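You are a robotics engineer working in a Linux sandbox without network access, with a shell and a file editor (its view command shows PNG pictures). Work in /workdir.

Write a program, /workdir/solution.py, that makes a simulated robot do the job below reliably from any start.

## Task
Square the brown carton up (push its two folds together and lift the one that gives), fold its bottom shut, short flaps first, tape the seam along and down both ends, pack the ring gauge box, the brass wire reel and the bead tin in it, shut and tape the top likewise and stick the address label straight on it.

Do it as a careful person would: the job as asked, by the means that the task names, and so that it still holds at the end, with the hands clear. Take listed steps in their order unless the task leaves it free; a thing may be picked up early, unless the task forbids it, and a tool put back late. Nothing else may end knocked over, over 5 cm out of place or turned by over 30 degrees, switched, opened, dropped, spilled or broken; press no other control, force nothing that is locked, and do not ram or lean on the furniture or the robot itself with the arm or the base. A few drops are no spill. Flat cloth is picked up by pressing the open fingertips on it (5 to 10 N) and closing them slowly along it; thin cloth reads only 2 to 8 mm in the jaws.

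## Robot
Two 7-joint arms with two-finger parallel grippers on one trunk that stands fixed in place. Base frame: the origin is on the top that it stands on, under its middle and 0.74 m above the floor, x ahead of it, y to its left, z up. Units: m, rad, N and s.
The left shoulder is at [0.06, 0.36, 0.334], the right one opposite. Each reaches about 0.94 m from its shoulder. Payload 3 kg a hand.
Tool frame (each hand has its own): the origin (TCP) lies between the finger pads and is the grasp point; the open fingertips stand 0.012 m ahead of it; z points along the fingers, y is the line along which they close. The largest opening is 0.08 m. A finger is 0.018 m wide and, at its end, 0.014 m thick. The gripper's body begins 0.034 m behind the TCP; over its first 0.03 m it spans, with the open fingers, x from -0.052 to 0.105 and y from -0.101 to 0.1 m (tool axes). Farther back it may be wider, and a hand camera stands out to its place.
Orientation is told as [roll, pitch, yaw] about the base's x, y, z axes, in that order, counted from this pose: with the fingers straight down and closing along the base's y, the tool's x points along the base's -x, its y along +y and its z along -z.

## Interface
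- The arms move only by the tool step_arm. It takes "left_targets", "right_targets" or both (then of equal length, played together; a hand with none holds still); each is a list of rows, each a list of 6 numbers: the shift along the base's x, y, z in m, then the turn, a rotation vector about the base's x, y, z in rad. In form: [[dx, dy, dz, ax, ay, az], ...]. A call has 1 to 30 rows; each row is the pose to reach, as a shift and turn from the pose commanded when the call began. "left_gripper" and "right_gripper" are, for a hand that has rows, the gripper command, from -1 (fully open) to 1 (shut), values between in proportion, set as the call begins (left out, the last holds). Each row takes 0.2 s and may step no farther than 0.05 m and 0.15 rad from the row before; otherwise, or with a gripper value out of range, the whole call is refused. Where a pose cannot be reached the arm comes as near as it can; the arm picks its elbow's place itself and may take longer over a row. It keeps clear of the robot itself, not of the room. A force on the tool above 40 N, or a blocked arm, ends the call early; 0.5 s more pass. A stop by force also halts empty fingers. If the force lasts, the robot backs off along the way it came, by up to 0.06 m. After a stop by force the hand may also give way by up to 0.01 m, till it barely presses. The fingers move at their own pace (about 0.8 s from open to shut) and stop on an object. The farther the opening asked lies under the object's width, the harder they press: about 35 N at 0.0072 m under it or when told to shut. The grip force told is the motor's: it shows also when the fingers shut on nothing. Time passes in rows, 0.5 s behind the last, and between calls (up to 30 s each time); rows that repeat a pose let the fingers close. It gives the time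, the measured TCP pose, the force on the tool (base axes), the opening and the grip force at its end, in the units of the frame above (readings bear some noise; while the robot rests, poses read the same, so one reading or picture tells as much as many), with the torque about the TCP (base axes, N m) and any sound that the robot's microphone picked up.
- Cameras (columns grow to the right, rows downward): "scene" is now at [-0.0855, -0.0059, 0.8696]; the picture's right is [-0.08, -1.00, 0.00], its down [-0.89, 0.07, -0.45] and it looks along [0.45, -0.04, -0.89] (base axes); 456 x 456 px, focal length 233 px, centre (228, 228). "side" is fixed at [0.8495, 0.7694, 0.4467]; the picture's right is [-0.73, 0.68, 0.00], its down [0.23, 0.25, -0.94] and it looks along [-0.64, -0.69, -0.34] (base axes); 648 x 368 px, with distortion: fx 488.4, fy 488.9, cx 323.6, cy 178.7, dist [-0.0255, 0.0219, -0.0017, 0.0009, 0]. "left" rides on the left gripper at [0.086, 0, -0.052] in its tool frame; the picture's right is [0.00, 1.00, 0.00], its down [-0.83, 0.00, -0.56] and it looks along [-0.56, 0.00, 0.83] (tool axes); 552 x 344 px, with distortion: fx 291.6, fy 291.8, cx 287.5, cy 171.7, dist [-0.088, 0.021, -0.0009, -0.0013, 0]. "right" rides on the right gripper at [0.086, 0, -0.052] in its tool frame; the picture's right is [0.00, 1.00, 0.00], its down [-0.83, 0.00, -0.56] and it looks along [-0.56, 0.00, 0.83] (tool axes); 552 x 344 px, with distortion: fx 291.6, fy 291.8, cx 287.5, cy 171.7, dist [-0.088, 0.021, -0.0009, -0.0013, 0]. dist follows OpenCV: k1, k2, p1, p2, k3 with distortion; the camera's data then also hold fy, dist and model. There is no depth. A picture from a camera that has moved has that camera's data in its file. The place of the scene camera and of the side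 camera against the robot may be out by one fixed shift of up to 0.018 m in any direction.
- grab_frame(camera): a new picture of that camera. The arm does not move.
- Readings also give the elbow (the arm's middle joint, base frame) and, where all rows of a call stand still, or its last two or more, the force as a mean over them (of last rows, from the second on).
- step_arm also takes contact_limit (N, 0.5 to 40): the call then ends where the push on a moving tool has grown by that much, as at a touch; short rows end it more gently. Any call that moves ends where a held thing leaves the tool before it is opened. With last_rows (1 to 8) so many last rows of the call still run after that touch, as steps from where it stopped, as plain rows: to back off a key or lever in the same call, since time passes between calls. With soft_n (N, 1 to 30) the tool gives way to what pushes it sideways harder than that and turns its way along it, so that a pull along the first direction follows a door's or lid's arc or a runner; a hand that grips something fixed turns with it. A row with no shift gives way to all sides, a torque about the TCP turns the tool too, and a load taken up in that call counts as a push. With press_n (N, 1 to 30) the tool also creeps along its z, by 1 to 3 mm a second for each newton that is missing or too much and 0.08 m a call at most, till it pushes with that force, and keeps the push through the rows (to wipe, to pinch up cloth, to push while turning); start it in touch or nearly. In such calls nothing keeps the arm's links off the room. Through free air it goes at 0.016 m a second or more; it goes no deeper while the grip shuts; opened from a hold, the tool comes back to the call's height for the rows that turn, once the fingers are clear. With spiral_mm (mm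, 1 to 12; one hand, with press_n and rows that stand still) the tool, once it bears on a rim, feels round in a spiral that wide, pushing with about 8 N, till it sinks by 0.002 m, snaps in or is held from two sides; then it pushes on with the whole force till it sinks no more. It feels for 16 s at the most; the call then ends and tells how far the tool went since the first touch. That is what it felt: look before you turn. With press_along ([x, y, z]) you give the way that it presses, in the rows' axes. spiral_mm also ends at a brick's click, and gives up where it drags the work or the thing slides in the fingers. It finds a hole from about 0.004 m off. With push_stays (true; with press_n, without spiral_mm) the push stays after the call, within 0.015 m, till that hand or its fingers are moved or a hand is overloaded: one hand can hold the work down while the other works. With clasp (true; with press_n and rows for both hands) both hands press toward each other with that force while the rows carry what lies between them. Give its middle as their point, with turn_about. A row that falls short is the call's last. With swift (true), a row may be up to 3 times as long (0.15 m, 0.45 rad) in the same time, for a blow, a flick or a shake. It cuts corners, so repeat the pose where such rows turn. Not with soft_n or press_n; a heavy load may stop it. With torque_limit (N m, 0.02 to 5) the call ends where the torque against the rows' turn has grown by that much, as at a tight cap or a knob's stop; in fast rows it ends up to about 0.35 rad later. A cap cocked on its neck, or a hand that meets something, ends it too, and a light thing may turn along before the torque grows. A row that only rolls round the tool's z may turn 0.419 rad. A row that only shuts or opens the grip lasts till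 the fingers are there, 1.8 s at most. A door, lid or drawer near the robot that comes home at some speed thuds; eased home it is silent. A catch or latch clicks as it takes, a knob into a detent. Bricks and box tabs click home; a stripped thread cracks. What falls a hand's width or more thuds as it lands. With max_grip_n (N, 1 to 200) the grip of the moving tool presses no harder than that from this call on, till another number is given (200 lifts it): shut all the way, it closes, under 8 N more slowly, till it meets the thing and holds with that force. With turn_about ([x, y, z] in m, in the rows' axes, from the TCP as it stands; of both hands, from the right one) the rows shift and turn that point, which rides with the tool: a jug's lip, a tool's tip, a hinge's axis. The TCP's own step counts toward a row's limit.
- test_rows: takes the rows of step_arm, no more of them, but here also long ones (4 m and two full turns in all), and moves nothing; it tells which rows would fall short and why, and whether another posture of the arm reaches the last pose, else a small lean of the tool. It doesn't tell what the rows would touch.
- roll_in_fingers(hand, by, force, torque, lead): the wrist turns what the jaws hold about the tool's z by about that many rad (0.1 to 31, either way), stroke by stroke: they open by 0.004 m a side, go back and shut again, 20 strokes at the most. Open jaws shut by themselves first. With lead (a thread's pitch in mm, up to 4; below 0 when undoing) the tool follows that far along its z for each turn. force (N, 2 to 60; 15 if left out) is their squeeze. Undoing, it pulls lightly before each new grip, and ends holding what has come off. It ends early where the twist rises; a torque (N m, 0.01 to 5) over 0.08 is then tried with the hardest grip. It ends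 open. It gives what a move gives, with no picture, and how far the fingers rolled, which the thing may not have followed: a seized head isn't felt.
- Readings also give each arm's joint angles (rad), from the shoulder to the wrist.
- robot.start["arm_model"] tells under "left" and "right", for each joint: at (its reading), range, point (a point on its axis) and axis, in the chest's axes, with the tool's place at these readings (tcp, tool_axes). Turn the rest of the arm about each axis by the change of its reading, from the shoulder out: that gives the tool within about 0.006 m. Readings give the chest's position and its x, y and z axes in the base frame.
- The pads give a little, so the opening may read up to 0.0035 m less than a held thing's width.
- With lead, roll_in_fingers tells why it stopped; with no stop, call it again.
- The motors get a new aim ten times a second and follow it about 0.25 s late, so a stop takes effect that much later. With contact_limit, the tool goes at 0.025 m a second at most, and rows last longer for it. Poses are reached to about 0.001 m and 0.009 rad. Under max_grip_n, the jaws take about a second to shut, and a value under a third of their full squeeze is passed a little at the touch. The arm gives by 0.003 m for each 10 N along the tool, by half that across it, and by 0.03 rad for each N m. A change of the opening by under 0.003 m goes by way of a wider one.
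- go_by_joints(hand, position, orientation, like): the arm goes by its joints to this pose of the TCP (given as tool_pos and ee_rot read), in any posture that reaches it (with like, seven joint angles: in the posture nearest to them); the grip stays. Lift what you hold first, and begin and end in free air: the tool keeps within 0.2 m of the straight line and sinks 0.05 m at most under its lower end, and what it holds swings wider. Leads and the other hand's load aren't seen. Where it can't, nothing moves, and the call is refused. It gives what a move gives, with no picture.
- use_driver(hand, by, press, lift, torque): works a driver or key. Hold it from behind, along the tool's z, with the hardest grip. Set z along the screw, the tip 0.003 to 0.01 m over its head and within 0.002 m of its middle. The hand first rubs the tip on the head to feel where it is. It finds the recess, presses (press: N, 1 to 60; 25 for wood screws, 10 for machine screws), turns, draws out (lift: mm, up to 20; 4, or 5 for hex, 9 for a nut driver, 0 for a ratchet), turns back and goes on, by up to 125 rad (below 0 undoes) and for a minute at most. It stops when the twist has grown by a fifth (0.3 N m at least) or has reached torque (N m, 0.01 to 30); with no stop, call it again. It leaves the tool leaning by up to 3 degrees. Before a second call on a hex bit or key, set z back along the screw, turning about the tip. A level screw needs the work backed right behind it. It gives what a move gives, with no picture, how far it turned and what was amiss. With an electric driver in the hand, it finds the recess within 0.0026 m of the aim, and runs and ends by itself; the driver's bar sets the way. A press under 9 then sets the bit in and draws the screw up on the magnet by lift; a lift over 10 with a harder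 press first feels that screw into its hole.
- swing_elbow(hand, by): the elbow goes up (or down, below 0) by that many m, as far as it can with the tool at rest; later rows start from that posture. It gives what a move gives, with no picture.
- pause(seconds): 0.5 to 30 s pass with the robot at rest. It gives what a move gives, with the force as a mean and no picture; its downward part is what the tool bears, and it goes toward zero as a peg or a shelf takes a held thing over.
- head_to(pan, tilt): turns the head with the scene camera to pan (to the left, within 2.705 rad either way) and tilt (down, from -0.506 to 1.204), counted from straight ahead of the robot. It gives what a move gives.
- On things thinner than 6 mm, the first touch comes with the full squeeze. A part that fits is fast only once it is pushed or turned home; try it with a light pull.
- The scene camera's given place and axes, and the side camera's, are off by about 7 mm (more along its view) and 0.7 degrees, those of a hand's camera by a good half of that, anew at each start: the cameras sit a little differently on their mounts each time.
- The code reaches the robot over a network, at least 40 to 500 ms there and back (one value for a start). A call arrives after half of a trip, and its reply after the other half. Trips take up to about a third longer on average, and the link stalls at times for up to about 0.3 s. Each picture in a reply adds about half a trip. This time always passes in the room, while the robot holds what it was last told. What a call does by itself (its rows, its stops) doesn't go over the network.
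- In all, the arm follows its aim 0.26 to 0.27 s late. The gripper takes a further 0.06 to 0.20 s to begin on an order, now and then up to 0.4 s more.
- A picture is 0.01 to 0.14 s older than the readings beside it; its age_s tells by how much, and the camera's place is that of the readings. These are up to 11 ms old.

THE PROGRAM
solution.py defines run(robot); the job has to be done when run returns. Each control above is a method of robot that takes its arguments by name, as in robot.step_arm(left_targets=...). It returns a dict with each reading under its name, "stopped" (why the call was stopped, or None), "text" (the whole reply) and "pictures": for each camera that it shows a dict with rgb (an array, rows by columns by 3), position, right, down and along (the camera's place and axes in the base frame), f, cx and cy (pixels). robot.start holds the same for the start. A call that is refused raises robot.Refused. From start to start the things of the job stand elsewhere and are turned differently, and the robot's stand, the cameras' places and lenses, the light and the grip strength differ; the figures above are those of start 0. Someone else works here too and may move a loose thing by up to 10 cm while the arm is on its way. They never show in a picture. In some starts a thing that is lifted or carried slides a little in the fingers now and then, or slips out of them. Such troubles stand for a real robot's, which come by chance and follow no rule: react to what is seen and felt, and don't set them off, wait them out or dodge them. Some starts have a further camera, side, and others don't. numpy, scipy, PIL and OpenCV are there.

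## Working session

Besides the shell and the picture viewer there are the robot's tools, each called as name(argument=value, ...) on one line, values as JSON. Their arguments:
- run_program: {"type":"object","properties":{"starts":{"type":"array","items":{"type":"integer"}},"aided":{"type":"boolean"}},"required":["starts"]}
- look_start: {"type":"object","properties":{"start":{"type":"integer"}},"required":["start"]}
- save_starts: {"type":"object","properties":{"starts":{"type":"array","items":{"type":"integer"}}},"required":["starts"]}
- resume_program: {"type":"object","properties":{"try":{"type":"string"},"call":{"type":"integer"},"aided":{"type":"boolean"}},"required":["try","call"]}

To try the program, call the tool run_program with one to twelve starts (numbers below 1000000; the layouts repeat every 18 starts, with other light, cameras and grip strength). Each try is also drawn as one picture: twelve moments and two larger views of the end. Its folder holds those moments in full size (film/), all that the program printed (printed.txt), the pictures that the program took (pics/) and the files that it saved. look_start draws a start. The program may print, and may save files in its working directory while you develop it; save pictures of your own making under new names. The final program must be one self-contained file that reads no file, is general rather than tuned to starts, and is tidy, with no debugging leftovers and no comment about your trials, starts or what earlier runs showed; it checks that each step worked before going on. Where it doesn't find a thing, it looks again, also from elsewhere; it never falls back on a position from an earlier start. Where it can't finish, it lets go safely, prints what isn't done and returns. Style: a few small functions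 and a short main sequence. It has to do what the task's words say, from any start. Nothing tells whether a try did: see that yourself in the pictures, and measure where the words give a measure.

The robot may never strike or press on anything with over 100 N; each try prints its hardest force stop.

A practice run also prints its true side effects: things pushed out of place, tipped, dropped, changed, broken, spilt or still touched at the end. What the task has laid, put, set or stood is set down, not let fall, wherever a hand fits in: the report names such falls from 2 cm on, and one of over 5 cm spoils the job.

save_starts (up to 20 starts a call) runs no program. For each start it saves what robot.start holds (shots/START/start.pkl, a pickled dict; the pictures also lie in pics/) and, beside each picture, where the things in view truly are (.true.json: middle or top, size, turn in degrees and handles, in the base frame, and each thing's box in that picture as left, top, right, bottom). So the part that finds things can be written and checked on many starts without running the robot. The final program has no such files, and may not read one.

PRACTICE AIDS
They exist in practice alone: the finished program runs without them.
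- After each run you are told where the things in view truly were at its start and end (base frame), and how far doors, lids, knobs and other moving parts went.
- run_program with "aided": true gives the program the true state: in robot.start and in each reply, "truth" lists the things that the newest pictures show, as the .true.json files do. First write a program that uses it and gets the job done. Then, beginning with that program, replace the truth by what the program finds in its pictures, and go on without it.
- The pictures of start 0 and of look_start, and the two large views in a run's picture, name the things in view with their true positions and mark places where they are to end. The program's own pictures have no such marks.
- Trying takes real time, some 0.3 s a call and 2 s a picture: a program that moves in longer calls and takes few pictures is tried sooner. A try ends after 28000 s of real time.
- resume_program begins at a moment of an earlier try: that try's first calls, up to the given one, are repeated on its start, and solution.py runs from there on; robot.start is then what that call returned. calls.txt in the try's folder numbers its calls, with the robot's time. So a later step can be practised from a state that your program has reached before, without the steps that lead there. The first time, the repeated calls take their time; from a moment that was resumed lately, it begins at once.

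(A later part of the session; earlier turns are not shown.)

```bash
cd /workdir; cat dev/mk.py; ls dev runs/065* ; sed -n 1,60p src/25_things.py | grep -n "WIDE\|LONG\|WALL\|FLAP_TIP\|UPRIGHT\|UPSIDE" | head; grep -n "^WIDE\|^FLAP_TIP\|^UPRIGHT\|^FIXED_PARTS\|^CARD" -A1 src/*.py; cat dev/hook.py 2>/dev/null | head -80
```

```text
"""mk.py [first last memrun memphase] -> solution.py with dev hook ; mk.py final -> plain"""
import sys,glob,pickle
a=sys.argv[1:]; src=''.join(open(f).read() for f in sorted(glob.glob('/workdir/src/*.py')))
if a[:1]!=['final']:
    until=max([int(x[1:]) for x in a if x[0]=='@'],default=0); a=[x for x in a if x[0]!='@']
    fake=tuple(x for x in a if x.startswith('see_')); a=[None if x=='-' else x for x in a if x not in fake]+[None]*4; mem=None
    if a[2]:
        d=glob.glob(f'/workdir/runs/{a[2]}*')[0]; mem=f'{d}/mem_{a[3] or a[0]}.pkl'; print('resume',d.split('/')[-1],until or pickle.load(open(mem,'rb'))['n'])
    src+=f"\nimport sys; sys.path.insert(0,'/workdir/dev'); import aid\nrun=aid.wrap(globals(),{a[0]!r},{a[1]!r},{mem!r},{fake!r},{until})\n"
open('/workdir/solution.py','w').write(src); compile(src,'s','exec')
dev:
L.sh
__pycache__
aid.py
box.py
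calib.py
calls046.pkl
crop.py
data.py
dry.py
drypack.py
ed.py
envs.py
ev.py
ev2.py
ev3.py
fit.py
geo.py
grid.py
kin.py
lib.py
mk.py
mont.py
off.py
opt1.py
opt2.py
pk.py
plan.py
real.py
real2.py
rows.py
scen.py
sight.py
stroke.py
t1.py
t2.py
t3.py
t7.py
v.sh
vis.py
vk.py
why.py

runs/065_start150:
calls.txt
film
film.png
log.txt
mem_end.pkl
mem_lay.pkl
mem_make.pkl
mem_pack.pkl
mem_put.pkl
mem_shut.pkl
mem_shut2.pkl
mem_splay.pkl
mem_square.pkl
mem_stand.pkl
mem_stand2.pkl
mem_stick.pkl
mem_survey.pkl
p002_survey_left.pkl
p003_survey_right.pkl
p004_survey_left.pkl
p005_survey_right.pkl
p010_square_left.pkl
p019_square_left.pkl
p028_square_left.pkl
p030_square_scene.pkl
p043_square_scene.pkl
p058_square_left.pkl
p059_square_right.pkl
p060_square_scene.pkl
p062_stand_left.pkl
p063_stand_right.pkl
p064_stand_scene.pkl
p077_stand_left.pkl
p078_stand_right.pkl
p079_stand_scene.pkl
p081_shut_left.pkl
p082_shut_right.pkl
p083_shut_scene.pkl
p088_shut_left.pkl
p089_shut_right.pkl
p090_shut_scene.pkl
p106_shut_left.pkl
p107_shut_scene.pkl
p111_shut_left.pkl
p114_shut_left.pkl
p118_shut_scene.pkl
p145_shut_scene.pkl
p156_shut_left.pkl
p157_shut_right.pkl
p158_shut_scene.pkl
p160_lay_left.pkl
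p161_lay_right.pkl
p162_lay_scene.pkl
p179_lay_left.pkl
p180_lay_right.pkl
p181_lay_scene.pkl
p183_stand2_left.pkl
p184_stand2_right.pkl
p185_stand2_scene.pkl
p198_stand2_left.pkl
p199_stand2_right.pkl
p200_stand2_scene.pkl
p202_splay_left.pkl
p203_splay_right.pkl
p204_splay_scene.pkl
p221_splay_left.pkl
p222_splay_right.pkl
p223_splay_scene.pkl
p225_pack_left.pkl
p226_pack_right.pkl
p227_pack_scene.pkl
p231_pack_right.pkl
p233_pack_right.pkl
p243_pack_scene.pkl
p245_pack_right.pkl
p249_pack_right.pkl
p251_pack_right.pkl
p261_pack_scene.pkl
p263_pack_right.pkl
p267_pack_right.pkl
p269_pack_right.pkl
p277_pack_right.pkl
p279_pack_right.pkl
p289_pack_scene.pkl
p291_pack_right.pkl
p295_shut2_left.pkl
p296_shut2_right.pkl
p297_shut2_scene.pkl
p302_shut2_left.pkl
p303_shut2_right.pkl
p304_shut2_scene.pkl
p321_shut2_left.pkl
p322_shut2_scene.pkl
p326_shut2_left.pkl
p329_shut2_left.pkl
p333_shut2_scene.pkl
p360_shut2_scene.pkl
p372_shut2_left.pkl
p373_shut2_right.pkl
p374_shut2_scene.pkl
p377_stick_right.pkl
p380_stick_right.pkl
p385_stick_scene.pkl
p389_stick_left.pkl
p407_stick_right.pkl
p409_put_scene.pkl
p410_put_side.pkl
pics
printed.txt
solution.py
tape.pkl

runs/065_start155:
calls.txt
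film
film.png
log.txt
mem_end.pkl
mem_lay.pkl
mem_make.pkl
mem_pack.pkl
mem_put.pkl
mem_shut.pkl
mem_shut2.pkl
mem_splay.pkl
mem_square.pkl
mem_stand.pkl
mem_stand2.pkl
mem_stick.pkl
mem_survey.pkl
p002_survey_left.pkl
p003_survey_right.pkl
p004_survey_left.pkl
p005_survey_right.pkl
p010_square_left.pkl
p019_square_left.pkl
p021_square_scene.pkl
p034_square_scene.pkl
p049_square_left.pkl
p050_square_right.pkl
p051_square_scene.pkl
p053_stand_left.pkl
p054_stand_right.pkl
p055_stand_scene.pkl
p069_stand_left.pkl
p070_stand_right.pkl
p071_stand_scene.pkl
p073_shut_left.pkl
p074_shut_right.pkl
p075_shut_scene.pkl
p080_shut_left.pkl
p081_shut_right.pkl
p082_shut_scene.pkl
p098_shut_left.pkl
p099_shut_scene.pkl
p103_shut_left.pkl
p106_shut_left.pkl
p110_shut_scene.pkl
p137_shut_scene.pkl
p148_shut_left.pkl
p149_shut_right.pkl
p150_shut_scene.pkl
p152_lay_left.pkl
p153_lay_right.pkl
p154_lay_scene.pkl
p171_lay_left.pkl
p172_lay_right.pkl
p173_lay_scene.pkl
p175_stand2_left.pkl
p176_stand2_right.pkl
p177_stand2_scene.pkl
p190_stand2_left.pkl
p191_stand2_right.pkl
p192_stand2_scene.pkl
p194_splay_left.pkl
p195_splay_right.pkl
p196_splay_scene.pkl
p213_splay_left.pkl
p214_splay_right.pkl
p215_splay_scene.pkl
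p217_pack_left.pkl
p218_pack_right.pkl
p219_pack_scene.pkl
p223_pack_right.pkl
p225_pack_right.pkl
p236_pack_scene.pkl
p238_pack_right.pkl
p242_pack_right.pkl
p244_pack_right.pkl
p254_pack_scene.pkl
p256_pack_right.pkl
p260_pack_right.pkl
p262_pack_right.pkl
p270_pack_right.pkl
p272_pack_right.pkl
p282_pack_scene.pkl
p284_pack_right.pkl
p288_shut2_left.pkl
p289_shut2_right.pkl
p290_shut2_scene.pkl
p295_shut2_left.pkl
p296_shut2_right.pkl
p297_shut2_scene.pkl
p314_shut2_left.pkl
p315_shut2_scene.pkl
p319_shut2_left.pkl
p322_shut2_left.pkl
p326_shut2_scene.pkl
p353_shut2_scene.pkl
p365_shut2_left.pkl
p366_shut2_right.pkl
p367_shut2_scene.pkl
p370_stick_right.pkl
p373_stick_right.pkl
p378_stick_scene.pkl
p382_stick_left.pkl
p400_stick_right.pkl
p402_put_scene.pkl
p403_put_side.pkl
pics
printed.txt
solution.py
tape.pkl

runs/065_start157:
calls.txt
film
film.png
log.txt
mem_end.pkl
mem_lay.pkl
mem_make.pkl
mem_pack.pkl
mem_put.pkl
mem_shut.pkl
mem_shut2.pkl
mem_splay.pkl
mem_square.pkl
mem_stand.pkl
mem_stand2.pkl
mem_stick.pkl
mem_survey.pkl
p002_survey_left.pkl
p003_survey_right.pkl
p004_survey_left.pkl
p005_survey_right.pkl
p010_square_left.pkl
p019_square_left.pkl
p021_square_scene.pkl
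p034_square_scene.pkl
p049_square_left.pkl
p050_square_right.pkl
p051_square_scene.pkl
p053_stand_left.pkl
p054_stand_right.pkl
p055_stand_scene.pkl
p068_stand_left.pkl
p069_stand_right.pkl
p070_stand_scene.pkl
p072_shut_left.pkl
p073_shut_right.pkl
p074_shut_scene.pkl
p079_shut_left.pkl
p080_shut_right.pkl
p081_shut_scene.pkl
p097_shut_left.pkl
p098_shut_scene.pkl
p102_shut_left.pkl
p105_shut_left.pkl
p109_shut_scene.pkl
p136_shut_scene.pkl
p148_shut_left.pkl
p149_shut_right.pkl
p150_shut_scene.pkl
p152_lay_left.pkl
p153_lay_right.pkl
p154_lay_scene.pkl
p171_lay_left.pkl
p172_lay_right.pkl
p173_lay_scene.pkl
p175_stand2_left.pkl
p176_stand2_right.pkl
p177_stand2_scene.pkl
p190_stand2_left.pkl
p191_stand2_right.pkl
p192_stand2_scene.pkl
p194_splay_left.pkl
p195_splay_right.pkl
p196_splay_scene.pkl
p213_splay_left.pkl
p214_splay_right.pkl
p215_splay_scene.pkl
p217_pack_left.pkl
p218_pack_right.pkl
p219_pack_scene.pkl
p223_pack_right.pkl
p225_pack_right.pkl
p236_pack_scene.pkl
p238_pack_right.pkl
p242_pack_right.pkl
p244_pack_right.pkl
p254_pack_scene.pkl
p256_pack_right.pkl
p260_pack_right.pkl
p262_pack_right.pkl
p272_pack_scene.pkl
p274_pack_right.pkl
p278_shut2_left.pkl
p279_shut2_right.pkl
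p280_shut2_scene.pkl
p285_shut2_left.pkl
p286_shut2_right.pkl
p287_shut2_scene.pkl
p304_shut2_left.pkl
p305_shut2_scene.pkl
p309_shut2_left.pkl
p312_shut2_left.pkl
p316_shut2_scene.pkl
p343_shut2_scene.pkl
p355_shut2_left.pkl
p356_shut2_right.pkl
p357_shut2_scene.pkl
p360_stick_right.pkl
p363_stick_right.pkl
p368_stick_scene.pkl
p372_stick_left.pkl
p390_stick_right.pkl
p392_put_scene.pkl
p393_put_side.pkl
pics
printed.txt
solution.py
tape.pkl

runs/065_start160:
calls.txt
film
film.png
log.txt
mem_end.pkl
mem_lay.pkl
mem_make.pkl
mem_pack.pkl
mem_put.pkl
mem_shut.pkl
mem_shut2.pkl
mem_splay.pkl
mem_square.pkl
mem_stand.pkl
mem_stand2.pkl
mem_stick.pkl
mem_survey.pkl
p002_survey_left.pkl
p003_survey_right.pkl
p004_survey_left.pkl
p005_survey_right.pkl
p010_square_left.pkl
p019_square_left.pkl
p021_square_scene.pkl
p034_square_scene.pkl
p050_square_left.pkl
p051_square_right.pkl
p053_square_left.pkl
p054_square_right.pkl
p055_square_scene.pkl
p057_stand_left.pkl
p058_stand_right.pkl
p060_stand_left.pkl
p061_stand_right.pkl
p062_stand_scene.pkl
p075_stand_left.pkl
p076_stand_right.pkl
p077_stand_scene.pkl
p079_shut_left.pkl
p080_shut_right.pkl
p081_shut_scene.pkl
p086_shut_left.pkl
p087_shut_right.pkl
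p088_shut_scene.pkl
p104_shut_left.pkl
p105_shut_scene.pkl
p109_shut_left.pkl
p112_shut_left.pkl
p116_shut_scene.pkl
p143_shut_scene.pkl
p154_shut_left.pkl
p155_shut_right.pkl
p156_shut_scene.pkl
p158_lay_left.pkl
p159_lay_right.pkl
p160_lay_scene.pkl
p177_lay_left.pkl
p178_lay_right.pkl
p180_lay_left.pkl
p181_lay_right.pkl
p182_lay_scene.pkl
p184_stand2_left.pkl
p185_stand2_right.pkl
p186_stand2_scene.pkl
p199_stand2_left.pkl
p200_stand2_right.pkl
p201_stand2_scene.pkl
p203_splay_left.pkl
p204_splay_right.pkl
p205_splay_scene.pkl
p222_splay_left.pkl
p223_splay_right.pkl
p224_splay_scene.pkl
p226_pack_left.pkl
p227_pack_right.pkl
p228_pack_scene.pkl
p232_pack_right.pkl
p234_pack_right.pkl
p244_pack_scene.pkl
p246_pack_right.pkl
p250_pack_right.pkl
p252_pack_right.pkl
p262_pack_scene.pkl
p264_pack_right.pkl
p268_pack_right.pkl
p270_pack_right.pkl
p280_pack_scene.pkl
p282_pack_right.pkl
p286_shut2_left.pkl
p287_shut2_right.pkl
p288_shut2_scene.pkl
p293_shut2_left.pkl
p294_shut2_right.pkl
p295_shut2_scene.pkl
p312_shut2_left.pkl
p313_shut2_scene.pkl
p317_shut2_left.pkl
p320_shut2_left.pkl
p324_shut2_scene.pkl
p351_shut2_scene.pkl
p363_shut2_left.pkl
p364_shut2_right.pkl
p365_shut2_scene.pkl
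p368_stick_right.pkl
p371_stick_right.pkl
p376_stick_scene.pkl
p380_stick_left.pkl
p398_stick_right.pkl
p400_put_scene.pkl
p401_put_side.pkl
pics
printed.txt
solution.py
tape.pkl

runs/065_start39:
calls.txt
film
film.png
log.txt
mem_lay.pkl
mem_make.pkl
mem_pack.pkl
mem_shut.pkl
mem_splay.pkl
mem_square.pkl
mem_stand.pkl
mem_stand2.pkl
mem_survey.pkl
p002_survey_left.pkl
p003_survey_right.pkl
p004_survey_left.pkl
p005_survey_right.pkl
p009_make_right.pkl
p011_make_right.pkl
p024_make_right.pkl
p026_make_scene.pkl
p029_make_right.pkl
p038_make_right.pkl
p047_make_right.pkl
p056_make_right.pkl
p058_make_scene.pkl
p061_make_left.pkl
p062_make_left.pkl
p071_make_left.pkl
p072_make_left.pkl
p074_make_scene.pkl
p077_square_right.pkl
p087_square_right.pkl
p096_square_right.pkl
p098_square_scene.pkl
p111_square_scene.pkl
p127_square_left.pkl
p128_square_right.pkl
p129_square_scene.pkl
p131_stand_left.pkl
p132_stand_right.pkl
p133_stand_scene.pkl
p145_stand_left.pkl
p146_stand_right.pkl
p147_stand_scene.pkl
p149_shut_left.pkl
p150_shut_right.pkl
p151_shut_scene.pkl
p156_shut_left.pkl
p157_shut_right.pkl
p158_shut_scene.pkl
p174_shut_right.pkl
p175_shut_scene.pkl
p179_shut_right.pkl
p182_shut_right.pkl
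p186_shut_scene.pkl
p214_shut_scene.pkl
p225_shut_left.pkl
p226_shut_right.pkl
p227_shut_scene.pkl
p229_lay_left.pkl
p230_lay_right.pkl
p231_lay_scene.pkl
p248_lay_left.pkl
p249_lay_right.pkl
p250_lay_scene.pkl
p252_stand2_left.pkl
p253_stand2_right.pkl
p254_stand2_scene.pkl
p266_stand2_left.pkl
p267_stand2_right.pkl
p268_stand2_scene.pkl
p270_splay_left.pkl
p271_splay_right.pkl
p272_splay_scene.pkl
p288_splay_left.pkl
p289_splay_right.pkl
p290_splay_scene.pkl
p292_pack_left.pkl
p293_pack_right.pkl
p294_pack_scene.pkl
p298_pack_right.pkl
p300_pack_right.pkl
p310_pack_scene.pkl
p312_pack_right.pkl
p315_pack_right.pkl
p317_pack_right.pkl
p327_pack_scene.pkl
p329_pack_right.pkl
p332_pack_right.pkl
p335_pack_right.pkl
p347_pack_left.pkl
p348_pack_right.pkl
p349_pack_scene.pkl
p353_pack_right.pkl
p356_pack_right.pkl
p367_pack_scene.pkl
p368_pack_side.pkl
pics
printed.txt
solution.py
tape.pkl

runs/065_start40:
calls.txt
film
film.png
log.txt
mem_make.pkl
mem_shut.pkl
mem_square.pkl
mem_stand.pkl
mem_survey.pkl
p002_survey_left.pkl
p003_survey_right.pkl
p004_survey_left.pkl
p005_survey_right.pkl
p009_make_right.pkl
p011_make_right.pkl
p024_make_right.pkl
p026_make_scene.pkl
p029_make_right.pkl
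p039_make_right.pkl
p048_make_right.pkl
p057_make_right.pkl
p059_make_scene.pkl
p062_make_left.pkl
p063_make_left.pkl
p073_make_left.pkl
p074_make_left.pkl
p076_make_scene.pkl
p079_square_right.pkl
p089_square_right.pkl
p098_square_right.pkl
p100_square_scene.pkl
p113_square_scene.pkl
p129_square_left.pkl
p130_square_right.pkl
p131_square_scene.pkl
p133_stand_left.pkl
p134_stand_right.pkl
p135_stand_scene.pkl
p147_stand_left.pkl
p148_stand_right.pkl
p149_stand_scene.pkl
p151_shut_left.pkl
p152_shut_right.pkl
p153_shut_scene.pkl
p158_shut_left.pkl
p159_shut_right.pkl
p160_shut_scene.pkl
p176_shut_right.pkl
p177_shut_scene.pkl
p181_shut_right.pkl
p184_shut_right.pkl
p193_shut_right.pkl
p195_shut_right.pkl
p197_shut_right.pkl
p199_shut_right.pkl
p201_shut_right.pkl
p204_shut_right.pkl
p208_shut_scene.pkl
p238_shut_scene.pkl
p249_shut_left.pkl
p250_shut_right.pkl
p251_shut_scene.pkl
p259_shut_left.pkl
p260_shut_right.pkl
p261_shut_scene.pkl
p277_shut_right.pkl
p278_shut_scene.pkl
p282_shut_right.pkl
p285_shut_right.pkl
p289_shut_scene.pkl
p319_shut_scene.pkl
p328_shut_right.pkl
p330_shut_right.pkl
p332_shut_right.pkl
p335_shut_right.pkl
p345_shut_left.pkl
p346_shut_right.pkl
p347_shut_scene.pkl
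p354_shut_scene.pkl
p355_shut_side.pkl
pics
printed.txt
solution.py
tape.pkl

runs/065_start41:
calls.txt
film
film.png
log.txt
mem_make.pkl
mem_square.pkl
mem_stand.pkl
mem_survey.pkl
p002_survey_left.pkl
p003_survey_right.pkl
p004_survey_left.pkl
p005_survey_right.pkl
p007_make_left.pkl
p009_make_left.pkl
p011_make_left.pkl
p013_make_left.pkl
p015_make_left.pkl
p017_make_left.pkl
p021_make_right.pkl
p022_make_right.pkl
p031_make_right.pkl
p032_make_right.pkl
p034_make_scene.pkl
p037_square_left.pkl
p048_square_right.pkl
p057_square_right.pkl
p066_square_right.pkl
p068_square_scene.pkl
p081_square_scene.pkl
p098_square_left.pkl
p099_square_right.pkl
p100_square_scene.pkl
p102_stand_left.pkl
p103_stand_right.pkl
p104_stand_scene.pkl
p118_stand_left.pkl
p119_stand_right.pkl
p121_stand_left.pkl
p122_stand_right.pkl
p124_stand_left.pkl
p125_stand_right.pkl
p132_stand_scene.pkl
p133_stand_side.pkl
pics
printed.txt
solution.py
tape.pkl

runs/065_start57:
calls.txt
film
film.png
log.txt
mem_make.pkl
mem_shut.pkl
mem_square.pkl
mem_stand.pkl
mem_survey.pkl
p002_survey_left.pkl
p003_survey_right.pkl
p004_survey_left.pkl
p005_survey_right.pkl
p009_make_right.pkl
p011_make_right.pkl
p024_make_right.pkl
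p026_make_scene.pkl
p029_make_right.pkl
p038_make_right.pkl
p047_make_right.pkl
p049_make_scene.pkl
p052_make_left.pkl
p053_make_left.pkl
p062_make_left.pkl
p063_make_left.pkl
p065_make_scene.pkl
p068_square_right.pkl
p078_square_right.pkl
p087_square_right.pkl
p089_square_scene.pkl
p102_square_scene.pkl
p118_square_left.pkl
p119_square_right.pkl
p120_square_scene.pkl
p122_stand_left.pkl
p123_stand_right.pkl
p124_stand_scene.pkl
p136_stand_left.pkl
p137_stand_right.pkl
p138_stand_scene.pkl
p140_shut_left.pkl
p141_shut_right.pkl
p142_shut_scene.pkl
p147_shut_left.pkl
p148_shut_right.pkl
p149_shut_scene.pkl
p165_shut_right.pkl
p166_shut_scene.pkl
p170_shut_right.pkl
p173_shut_right.pkl
p177_shut_scene.pkl
p187_shut_right.pkl
p189_shut_right.pkl
p191_shut_right.pkl
p193_shut_right.pkl
p195_shut_right.pkl
p209_shut_left.pkl
p210_shut_right.pkl
p211_shut_scene.pkl
p227_shut_right.pkl
p228_shut_scene.pkl
p232_shut_right.pkl
p240_shut_right.pkl
p253_shut_scene.pkl
p254_shut_side.pkl
pics
printed.txt
solution.py
tape.pkl

runs/065_start58:
calls.txt
film
film.png
log.txt
mem_end.pkl
mem_lay.pkl
mem_make.pkl
mem_pack.pkl
mem_put.pkl
mem_shut.pkl
mem_shut2.pkl
mem_splay.pkl
mem_square.pkl
mem_stand.pkl
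mem_stand2.pkl
mem_stick.pkl
mem_survey.pkl
p002_survey_left.pkl
p003_survey_right.pkl
p004_survey_left.pkl
p005_survey_right.pkl
p009_make_right.pkl
p011_make_right.pkl
p024_make_right.pkl
p026_make_scene.pkl
p029_make_right.pkl
p039_make_right.pkl
p048_make_right.pkl
p050_make_scene.pkl
p053_make_left.pkl
p054_make_left.pkl
p064_make_left.pkl
p065_make_left.pkl
p067_make_scene.pkl
p070_square_right.pkl
p080_square_right.pkl
p082_square_scene.pkl
p095_square_scene.pkl
p111_square_left.pkl
p112_square_right.pkl
p113_square_scene.pkl
p115_stand_left.pkl
p116_stand_right.pkl
p117_stand_scene.pkl
p129_stand_left.pkl
p130_stand_right.pkl
p131_stand_scene.pkl
p133_shut_left.pkl
p134_shut_right.pkl
p135_shut_scene.pkl
p140_shut_left.pkl
p141_shut_right.pkl
p142_shut_scene.pkl
p158_shut_right.pkl
p159_shut_scene.pkl
p163_shut_right.pkl
p166_shut_right.pkl
p170_shut_scene.pkl
p203_shut_scene.pkl
p214_shut_left.pkl
p215_shut_right.pkl
p216_shut_scene.pkl
p218_lay_left.pkl
p219_lay_right.pkl
p220_lay_scene.pkl
p237_lay_left.pkl
p238_lay_right.pkl
p239_lay_scene.pkl
p241_stand2_left.pkl
p242_stand2_right.pkl
p243_stand2_scene.pkl
p255_stand2_left.pkl
p256_stand2_right.pkl
p257_stand2_scene.pkl
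p259_splay_left.pkl
p260_splay_right.pkl
p261_splay_scene.pkl
p277_splay_left.pkl
p278_splay_right.pkl
p279_splay_scene.pkl
p281_pack_left.pkl
p282_pack_right.pkl
p283_pack_scene.pkl
p287_pack_right.pkl
p289_pack_right.pkl
p299_pack_scene.pkl
p301_pack_right.pkl
p304_pack_right.pkl
p306_pack_right.pkl
p316_pack_scene.pkl
p318_pack_right.pkl
p321_pack_right.pkl
p323_pack_right.pkl
p333_pack_scene.pkl
p335_pack_right.pkl
p338_shut2_left.pkl
p339_shut2_right.pkl
p340_shut2_scene.pkl
p345_shut2_left.pkl
p346_shut2_right.pkl
p347_shut2_scene.pkl
p364_shut2_right.pkl
p365_shut2_scene.pkl
p369_shut2_right.pkl
p372_shut2_right.pkl
p376_shut2_scene.pkl
p404_shut2_scene.pkl
p415_shut2_left.pkl
p416_shut2_right.pkl
p417_shut2_scene.pkl
p420_stick_right.pkl
p424_stick_right.pkl
p429_stick_scene.pkl
p434_stick_left.pkl
p452_stick_right.pkl
p457_put_right.pkl
p466_put_right.pkl
p468_put_scene.pkl
p471_put_right.pkl
p484_put_right.pkl
p486_put_scene.pkl
p489_put_left.pkl
p490_put_left.pkl
p499_put_left.pkl
p500_put_left.pkl
p502_put_scene.pkl
p505_put_right.pkl
p515_put_right.pkl
p524_put_right.pkl
p533_put_right.pkl
p535_put_scene.pkl
p536_put_scene.pkl
p537_put_side.pkl
pics
printed.txt
solution.py
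tape.pkl

runs/065_start59:
calls.txt
film
film.png
log.txt
mem_make.pkl
mem_shut.pkl
mem_square.pkl
mem_stand.pkl
mem_survey.pkl
p002_survey_left.pkl
p003_survey_right.pkl
p004_survey_left.pkl
p005_survey_right.pkl
p007_make_left.pkl
p009_make_left.pkl
p011_make_left.pkl
p013_make_left.pkl
p015_make_left.pkl
p017_make_left.pkl
p021_make_right.pkl
p022_make_right.pkl
p031_make_right.pkl
p032_make_right.pkl
p034_make_scene.pkl
p037_square_left.pkl
p048_square_right.pkl
p050_square_scene.pkl
p063_square_scene.pkl
p080_square_left.pkl
p081_square_right.pkl
p082_square_scene.pkl
p084_stand_left.pkl
p085_stand_right.pkl
p086_stand_scene.pkl
p098_stand_left.pkl
p099_stand_right.pkl
p100_stand_scene.pkl
p102_shut_left.pkl
p103_shut_right.pkl
p104_shut_scene.pkl
p109_shut_left.pkl
p110_shut_right.pkl
p111_shut_scene.pkl
p127_shut_left.pkl
p128_shut_scene.pkl
p132_shut_left.pkl
p135_shut_left.pkl
p140_shut_scene.pkl
p167_shut_scene.pkl
p179_shut_left.pkl
p180_shut_right.pkl
p181_shut_scene.pkl
p189_shut_left.pkl
p190_shut_right.pkl
p191_shut_scene.pkl
p207_shut_left.pkl
p208_shut_scene.pkl
p212_shut_left.pkl
p215_shut_left.pkl
p220_shut_scene.pkl
p247_shut_scene.pkl
p259_shut_left.pkl
p260_shut_right.pkl
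p261_shut_scene.pkl
p268_shut_scene.pkl
p269_shut_side.pkl
pics
printed.txt
solution.py
tape.pkl
20:    back = WALL / 2 + CARD if taped else FLAP_TIP
21:    folds = [(y + up * WIDE * cos(shear), 1.5 * CARD + up * WIDE * sin(shear))
22:             for y, up in ((-LONG / 2, 0), (-LONG / 2, 1), (LONG / 2, 1), (LONG / 2, 0))][:3 + (shear > 50)]
23:    front, rear, *creases = [[(x, *fold) for fold in folds] for x in (FLAP_TIP, -back, WALL / 2, -WALL / 2)]
31:    x, y = WIDE / 2 + CARD / 2, LONG / 2 + CARD / 2
33:    faces = [rectangle(FLAP, LONG - CARD, rz(turn) @ at(x, 0, rim) @ ry(-90 - angle) @ at(FLAP / 2))
37:        seam = [[place(top @ at(a * strip / 2, b * LONG / 2)) for b in (1, -1)] for a in (1, -1)]
38:        beside = [rectangle(0.045, LONG, top @ at(side * 0.051)) for side in (1, -1)]
39:        return [edges(rectangle(WIDE + 0.002, LONG, top)), edges(*seam, weight=1), corners, patch('card', *beside, weight=0.7)]
41:        faces += [rectangle(FLAP, WIDE - CARD, rz(turn) @ at(y, 0, rim - CARD) @ ry(-90 - short) @ at(FLAP / 2)) for turn in (90, -90)]
src/10_core.py:14:FLAP_TIP = WALL / 2 + FLAP
src/10_core.py-15-UPSIDE_DOWN, UPRIGHT = FLAP + WALL + 0.001, CARD + WALL
--
src/10_core.py:181:FIXED_PARTS = [(at(), (0, 0, 0.03), 0.05), (at(-0.03, 0, 0.095), (0.19, 0.04, 0.018), 0.006), (at(-0.025, 0, 0.25), (0.05, 0, 0.5), 0.022)]
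src/10_core.py:182:FIXED_PARTS += [(at(x, 0.36 * side, z), size, radius) for side in SIDE.values() for x, z, size, radius in
src/10_core.py-183-                ((0.02, 0.03, (0.08, 0, 0.06), 0.068), (0.06, 0.2, (0, 0, 0.3), 0.102), (0.06, 0.334, (0, 0.11, 0), 0.093))]
```

```bash
cd /workdir; cat src/10_core.py
```

```text
"""Squares a flat carton up, shuts and tapes its bottom, packs it, shuts and tapes its top and labels it.

Poses are 4 x 4 matrices in the base frame; lengths are in m and angles in degrees.
"""
from collections import namedtuple
from contextlib import suppress
from itertools import product

import cv2
import numpy as np
from scipy.spatial.transform import Rotation

LONG, WIDE, WALL, FLAP, CARD, TAPE = 0.21, 0.15, 0.101, 0.075, 0.004, 0.048
FLAP_TIP = WALL / 2 + FLAP
UPSIDE_DOWN, UPRIGHT = FLAP + WALL + 0.001, CARD + WALL
SPLAY = -76
X, Y, Z = np.eye(3)
DOWN = np.diag([-1.0, 1.0, -1.0, 1.0])
SIDE = {'left': 1, 'right': -1}
SHOULDER = {'left': np.array([0.06, 0.36, 0.334]), 'right': np.array([0.06, -0.36, 0.334])}
ITEMS = {'ring gauge box': (0.085, 0.045, 0.03), 'brass wire reel': (0.05, 0.05, 0.026), 'bead tin': (0.047, 0.047, 0.028)}
OPEN = 0.08

# The stages of the carton. Lying on a long wall: how far its walls are opened.
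# Standing: the height of its upper creases, and how far its front, back and short flaps are folded in.
Lying = namedtuple('Lying', 'shear taped', defaults=[False])
Standing = namedtuple('Standing', 'rim front back short taped', defaults=[False])
FLAT, SQUARE = Lying(2), Lying(88)


class Trouble(Exception):
    """A step did not work."""


class OutOfReach(Trouble):
    """An arm fell short of its aim."""


def require(condition, message, kind=Trouble):
    if not condition:
        raise kind(message)


# ---------------------------------------------------------------- geometry

def sin(angle):
    return np.sin(np.radians(angle))


def cos(angle):
    return np.cos(np.radians(angle))


def at(x=0.0, y=0.0, z=0.0):
    pose = np.eye(4)
    pose[:3, 3] = x, y, z
    return pose


def spin(vector):
    """The turn by a rotation vector given in degrees."""
    pose = np.eye(4)
    pose[:3, :3] = Rotation.from_rotvec(np.radians(vector)).as_matrix()
    return pose


def rx(angle):
    return spin(angle * X)


def ry(angle):
    return spin(angle * Y)


def rz(angle):
    return spin(angle * Z)


def inv(pose):
    return np.linalg.inv(pose)


def place(pose):
    return pose[:3, 3]


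def heading(pose):
    return np.degrees(np.arctan2(pose[1, 0], pose[0, 0]))


def apart(a, b):
    """Distance and angle between two poses."""
    turn = Rotation.from_matrix(a[:3, :3].T @ b[:3, :3]).magnitude()
    return np.linalg.norm(place(a) - place(b)), np.degrees(turn)


def tool(x=0.0, y=0.0, z=0.0, roll=0, pitch=0, yaw=0):
    """Fingers down, twisted by yaw, then leaned with the wrist toward +x (pitch) and toward -y (roll)."""
    return at(x, y, z) @ rx(roll) @ ry(pitch) @ rz(yaw) @ DOWN


def raised(pose, height):
    return at(z=height) @ pose


def backed(pose, distance):
    return pose @ at(z=-distance)


def bearing(hand, pose):
    x, y, _ = place(pose) - SHOULDER[hand]
    return np.degrees(np.arctan2(y, x))


def eased(hand, pose, distance, height):
    """The pose, raised and shifted toward the middle of that arm's reach, or out from between the two arms."""
    x, y, _ = place(pose)
    if x < 0.2 and -0.27 < y * SIDE[hand] < 0 < height:
        return at(min(0.26 - x, 2 * height), 0, height) @ pose
    angle = bearing(hand, pose)
    distance *= np.interp(np.linalg.norm((place(pose) - SHOULDER[hand])[:2]), [0.4, 0.5], [1, -1])
    return at(distance * cos(angle), distance * sin(angle), height) @ pose


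def touching(point, normal, turn, opening=0.0):
    """The tool pose, turned as given, whose fingertips touch a plane at that point."""
    side = np.clip(-6 * turn[:3, :3].T @ normal, -1, 1)
    return at(*point) @ turn @ at(-0.009 * side[0], -(0.014 + opening / 2) * side[1], -0.012)


def unwound(hand, pose):
    """Place, lean and twist of a tool pose; the twist is counted within the range of that hand's wrist."""
    axis = np.cross(-Z, pose[:3, 2])
    lean = axis / max(np.linalg.norm(axis), 1e-9) * np.degrees(np.arccos(np.clip(-pose[2, 2], -1, 1)))
    middle = bearing(hand, backed(pose, 0.2)) - 70 * SIDE[hand]
    twist = (heading(spin(-lean) @ pose @ DOWN) - middle + 180) % 360 - 180 + middle
    return np.r_[place(pose), lean, twist]


def wound(vector):
    return at(*vector[:3]) @ spin(vector[3:6]) @ rz(vector[6]) @ DOWN


def around(hand, start, end):
    """The waypoints after the start that lead to the end, round that arm's base where the way is long."""
    if start is None or end is None or abs(bearing(hand, end) - bearing(hand, start)) < 70:
        return [end]
    half = at(*SHOULDER[hand]) @ rz((bearing(hand, end) - bearing(hand, start)) / 2) @ at(*-SHOULDER[hand])
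    middle = wound((unwound(hand, half @ start) + unwound(hand, inv(half) @ end)) / 2)
    return around(hand, start, middle) + around(hand, middle, end)


def clearance(pose, opening, obstacles):
    """How near the hand and its wrist come to boxes, each given by frame, size and rounding."""
    fingers = [(x, side * (opening / 2 + y), z, 0) for x in (-0.009, 0.009) for side in (1, -1)
               for y, z in ((0, 0.012), (0.014, 0.012), (0.025, -0.01))]
    body = [(x, y, z, 0) for x in (-0.025, 0.025) for y in np.linspace(-0.1, 0.1, 5) for z in (-0.034, -0.067, -0.1)]
    others = [(-0.053, 0, -0.046, 0), (0.096, 0, -0.045, 0), (0.11, 0, -0.066, 0), (0, 0, -0.17, 0.055), (0, 0, -0.24, 0.06)]
    balls = np.array(fingers + body + others)
    points = np.c_[balls[:, :3], np.ones(len(balls))]
    gaps = []
    for frame, size, rounding in obstacles:
        outside = np.abs(points @ (inv(frame) @ pose).T)[:, :3] - np.divide(size, 2)
        gaps.append(np.linalg.norm(np.maximum(outside, 0), axis=1) + np.minimum(outside.max(axis=1), 0) - balls[:, 3] - rounding)
    return np.min(gaps)


def ease(hand, pose):
    """How well a pose suits the arm: its wrist should keep away from its shoulder and the head's post, and not twist far."""
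    flange = place(backed(pose, 0.207))
    away = flange - SHOULDER[hand]
    level = away * [1, 1, 0] - pose[:3, 2] * (away[:2] @ pose[:2, 2])
    wrist = flange - 0.088 * level / np.linalg.norm(level)
    room = 0.3 * min(np.linalg.norm(wrist - SHOULDER[hand]), 0.27) + min(np.hypot(wrist[0] + 0.025, wrist[1]), 0.105)
    twist = abs(unwound(hand, pose)[6] - bearing(hand, at(*flange)) + 20 * SIDE[hand])
    return room - twist / 5e4 - max(twist - 120, 0) / 1e3


# ---------------------------------------------------------------- the robot

FIXED_PARTS = [(at(), (0, 0, 0.03), 0.05), (at(-0.03, 0, 0.095), (0.19, 0.04, 0.018), 0.006), (at(-0.025, 0, 0.25), (0.05, 0, 0.5), 0.022)]
FIXED_PARTS += [(at(x, 0.36 * side, z), size, radius) for side in SIDE.values() for x, z, size, radius in
                ((0.02, 0.03, (0.08, 0, 0.06), 0.068), (0.06, 0.2, (0, 0, 0.3), 0.102), (0.06, 0.334, (0, 0.11, 0), 0.093))]
PARKED = {hand: tool(0.45, 0.517 * side, 0.33, yaw=22 * side) for hand, side in SIDE.items()}

# Joint angles from which each job keeps clear of the joints' limits and of the other arm,
# with the carton's front turned away from the robot and turned toward it.
POSTURES = {
    'park': ([-0.44, -0.38, 0.06, 2.48, 0.02, 1.05, -0.02], [-0.44, -0.38, 0.06, 2.48, 0.02, 1.05, -0.02]),
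    'left fold': ([-0.1, -0.2, 0.0, 2.8, 0.1, 1.0, -0.4], [0.5, 0.0, -0.6, 2.5, 0.6, 0.7, -0.6]),
    'right fold': ([0.8, -0.1, 0.3, 2.7, 0.0, 0.6, -0.3], [0.5, 0.3, 0.2, 2.1, -0.1, 0.7, -0.7]),
    'upper flap': ([0.5, 1.0, 0.1, 1.2, 0.9, 2.1, -0.85], [0.5, 0.1, 0.7, 2.4, -1.3, 0.8, 0.5]),
    'front flap': ([-0.4, 1.2, 1.1, 1.4, -0.4, 2.2, -2.3], [1.5, -1.1, -1.0, 2.7, -1.2, 1.0, 0.8]),
    'splaying': ([0.7, -0.4, -0.1, 2.8, 0.0, 0.9, -2.8], [2.0, -0.9, -1.4, 2.4, -1.1, 1.1, 0.7]),
    'picking': ([0.3, -0.2, 0.1, 2.4, 0.3, 1.7, 0.3], [0.3, 0.5, 0.7, 1.8, 0.5, 1.5, 0.9]),
    'short flaps': ([1.0, 0.1, 0.2, 2.3, -0.2, 0.8, 1.6], [-0.3, 1.0, 1.3, 1.7, -0.9, 1.3, -1.5]),
    'back flap': ([0.7, -0.35, 0.7, 2.6, 0.6, 0.8, -0.4], [-0.6, 0.6, 1.2, 2.1, -1.0, 0.8, 0.1]),
    'gun out': ([-1.2, 0.55, 1.1, 2.0, -0.5, 1.4, -0.3], [-1.45, 0.55, 1.4, 1.85, -0.25, 1.5, 1.1]),
    'taping': ([-1.6, 0.9, 1.8, 2.0, -0.7, 1.9, -2.5], [-1.8, 0.8, 1.6, 2.3, -2.3, -0.1, 1.6]),
    'beside the gun': ([0.1, -0.5, 1.3, 2.5, 0.6, 0.9, 0.9], [-0.6, 1.0, 1.5, 2.1, -1.1, 1.2, -1.3]),
    'gun lifted': (None, [-1.2, 1.0, 2.15, 2.6, -2.0, 1.05, 1.5]),
    'gun back': ([0, 0.3, -0.3, 1.9, 0, 1.4, -0.8], [-0.6, 0.15, 0.4, 1.9, 0.15, 1.45, 0.75]),
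    'left end': ([-0.5, 1.3, 0.7, 1.6, 0.2, 2.3, -0.7], [-1.5, -0.9, 1.6, 2.6, 2.1, 1.4, -3.5]),
    'right end': ([0.5, 1.3, 0.0, 1.2, 1.1, 2.5, -0.8], [-0.6, 0.5, 1.6, 2.6, -2.0, 1.1, 1.1]),
}


class Rig:
    """The robot, moved by absolute poses; left and right name the hands that work at these ends of the carton."""

    def __init__(self, robot):
        self.robot = robot
        self.state = robot.start
        self.correction = dict.fromkeys(SIDE, np.eye(4))
        self.left, self.right = SIDE
        self.stages = [FLAT]
        self.things = {}
        self.homes = {}
        self.last_place = None
        self.route = []
        self.held = {}
        self.taken = {}
        self.packed = set()

    def either(self, away, facing):
        """The one value or the other, as the carton's front is turned away from the robot or faces it."""
        return away if self.left == 'left' else facing

    def call(self, control, **arguments):
        self.state = getattr(self.robot, control)(**arguments)

    def pose(self, hand):
        turn = Rotation.from_euler('xyz', self.state[hand + '_ee_rot']).as_rotvec()
        return at(*self.state[hand + '_tool_pos']) @ spin(np.degrees(turn)) @ DOWN

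    def force(self, hand):
        return np.array(self.state[hand + '_contact_force'])

    def opening(self, hand):
        return self.state[hand + '_opening']

    def aim(self, hand):
        """The commanded pose: the measured one without what the arm gives under its load."""
        pose, force = self.pose(hand), self.force(hand)
        give = 0.00015 * (force + pose[:3, 2] * (force @ pose[:3, 2]))
        return at(*(place(pose) - give)) @ spin(-1.7 * np.array(self.state[hand + '_torque'])) @ at(*-place(pose)) @ pose

    def rows(self, paths, step, swing):
        """One call's rows toward the waypoints; those that it reaches are taken off the paths."""
        start = {hand: self.aim(hand) for hand in paths}
        last = {hand: unwound(hand, start[hand]) for hand in paths}
        rows = {hand: [] for hand in paths}
        count = 0
        while all(paths.values()):
            way = {hand: 0 * last[hand] if path[0] is None else unwound(hand, path[0]) - last[hand]
                   for hand, path in paths.items()}
            parts = 1 + int(max(max(np.linalg.norm(w[:3]) / step, (np.linalg.norm(w[3:6]) + abs(w[6])) / swing)
                                for w in way.values()))
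            for _ in range(parts):
                ahead = {hand: wound(last[hand] + way[hand] / parts) for hand in paths}
                if count == 30 or any(apart(ahead[hand], start[hand])[1] > 160 for hand in paths):
                    return rows, last
                count += 1
                for hand in paths:
                    last[hand] = last[hand] + way[hand] / parts
                    turn = Rotation.from_matrix(ahead[hand][:3, :3] @ start[hand][:3, :3].T).as_rotvec()
                    rows[hand].append(np.r_[place(ahead[hand]) - place(start[hand]), turn].tolist())
            for path in paths.values():
                path.pop(0)
        return rows, last

    def touched(self):
        """Whether the last move ended at a touch that it was to feel for; any other stop is a trouble."""
        stop = self.state['stopped'] or ''
        for hand in SIDE:
            if 'left the tool' in stop and f'{hand} hand' in stop:
                self.held.pop(hand, None)
        require(not stop or 'as was asked' in stop, 'a move was ' + stop)
        return bool(stop)

    def follow(self, paths, grip=None, step=0.04, swing=7.5, **options):
        """Moves the hands through their waypoints (None holds still for a row); False if a touch ended it."""
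        longest = max(map(len, paths.values()))
        paths = {hand: [*path] + [None] * (longest - len(path)) for hand, path in paths.items()}
        if grip is not None:
            openings = grip if isinstance(grip, dict) else dict.fromkeys(paths, grip)
            options.update({hand + '_gripper': 1 - 2 * opening / OPEN for hand, opening in openings.items()})
        for _ in range(6):
            rows, ends = self.rows(paths, step, swing)
            self.call('step_arm', **{hand + '_targets': rows[hand] for hand in rows}, **options)
            if self.touched():
                return False
            for hand in paths:
                distance, angle = apart(self.pose(hand), wound(ends[hand]))
                require('press_n' in options or (distance < 0.012 and angle < 5), f'the {hand} hand fell short', OutOfReach)
            if not all(paths.values()):
                return True
        raise OutOfReach('a hand does not get on')

    def move(self, left, right, **options):
        return self.follow({self.left: left, self.right: right}, **options)

    def go(self, hand, *path, **options):
        path = [pose for start, end in zip([self.pose(hand), *path], path) for pose in around(hand, start, end)]
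        return self.follow({hand: path}, **options)

    def grip(self, hand, opening, **options):
        self.go(hand, *[None] * 5, grip=opening, **options)
        return self.opening(hand)

    def press(self, hand, force):
        """Presses down, and keeps pressing until that hand is moved."""
        height = self.pose(hand)[2, 3]
        self.go(hand, *[None] * 8, press_n=force, press_along=[0, 0, -1], push_stays=True)
        require(self.pose(hand)[2, 3] > height - 0.025, f'the {hand} hand finds nothing to press on')

    def posture(self, hand, pose, purpose):
        """Goes to a pose nearby in the arm's posture for that purpose, in stages if need be."""
        joints = self.either(*POSTURES[purpose])
        if joints is None:
            return
        angles = Rotation.from_matrix((pose @ DOWN)[:3, :3]).as_euler('xyz')
        start = np.array(self.state[hand + '_joint angles'])
        for part in (1, 0.3, 0.5, 0.75, 1):
            try:
                self.call('go_by_joints', hand=hand, position=place(pose).tolist(), orientation=angles.tolist(),
                          like=(start + part * (joints - start)).tolist())
            except self.robot.Refused:
                continue
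            if not self.touched() and part == 1:
                return
        self.go(hand, pose)

    def park(self, *hands):
        with suppress(Trouble):
            self.follow({hand: around(hand, self.pose(hand), PARKED[hand]) for hand in hands}, grip=OPEN)
        for hand in hands:
            if np.abs(np.subtract(self.state[hand + '_joint angles'], POSTURES['park'][0])).max() > 0.25:
                self.posture(hand, PARKED[hand], 'park')

    def view(self, hand):
        return View(self.robot.grab_frame(camera=hand)['pictures'][hand], self.correction[hand])
```

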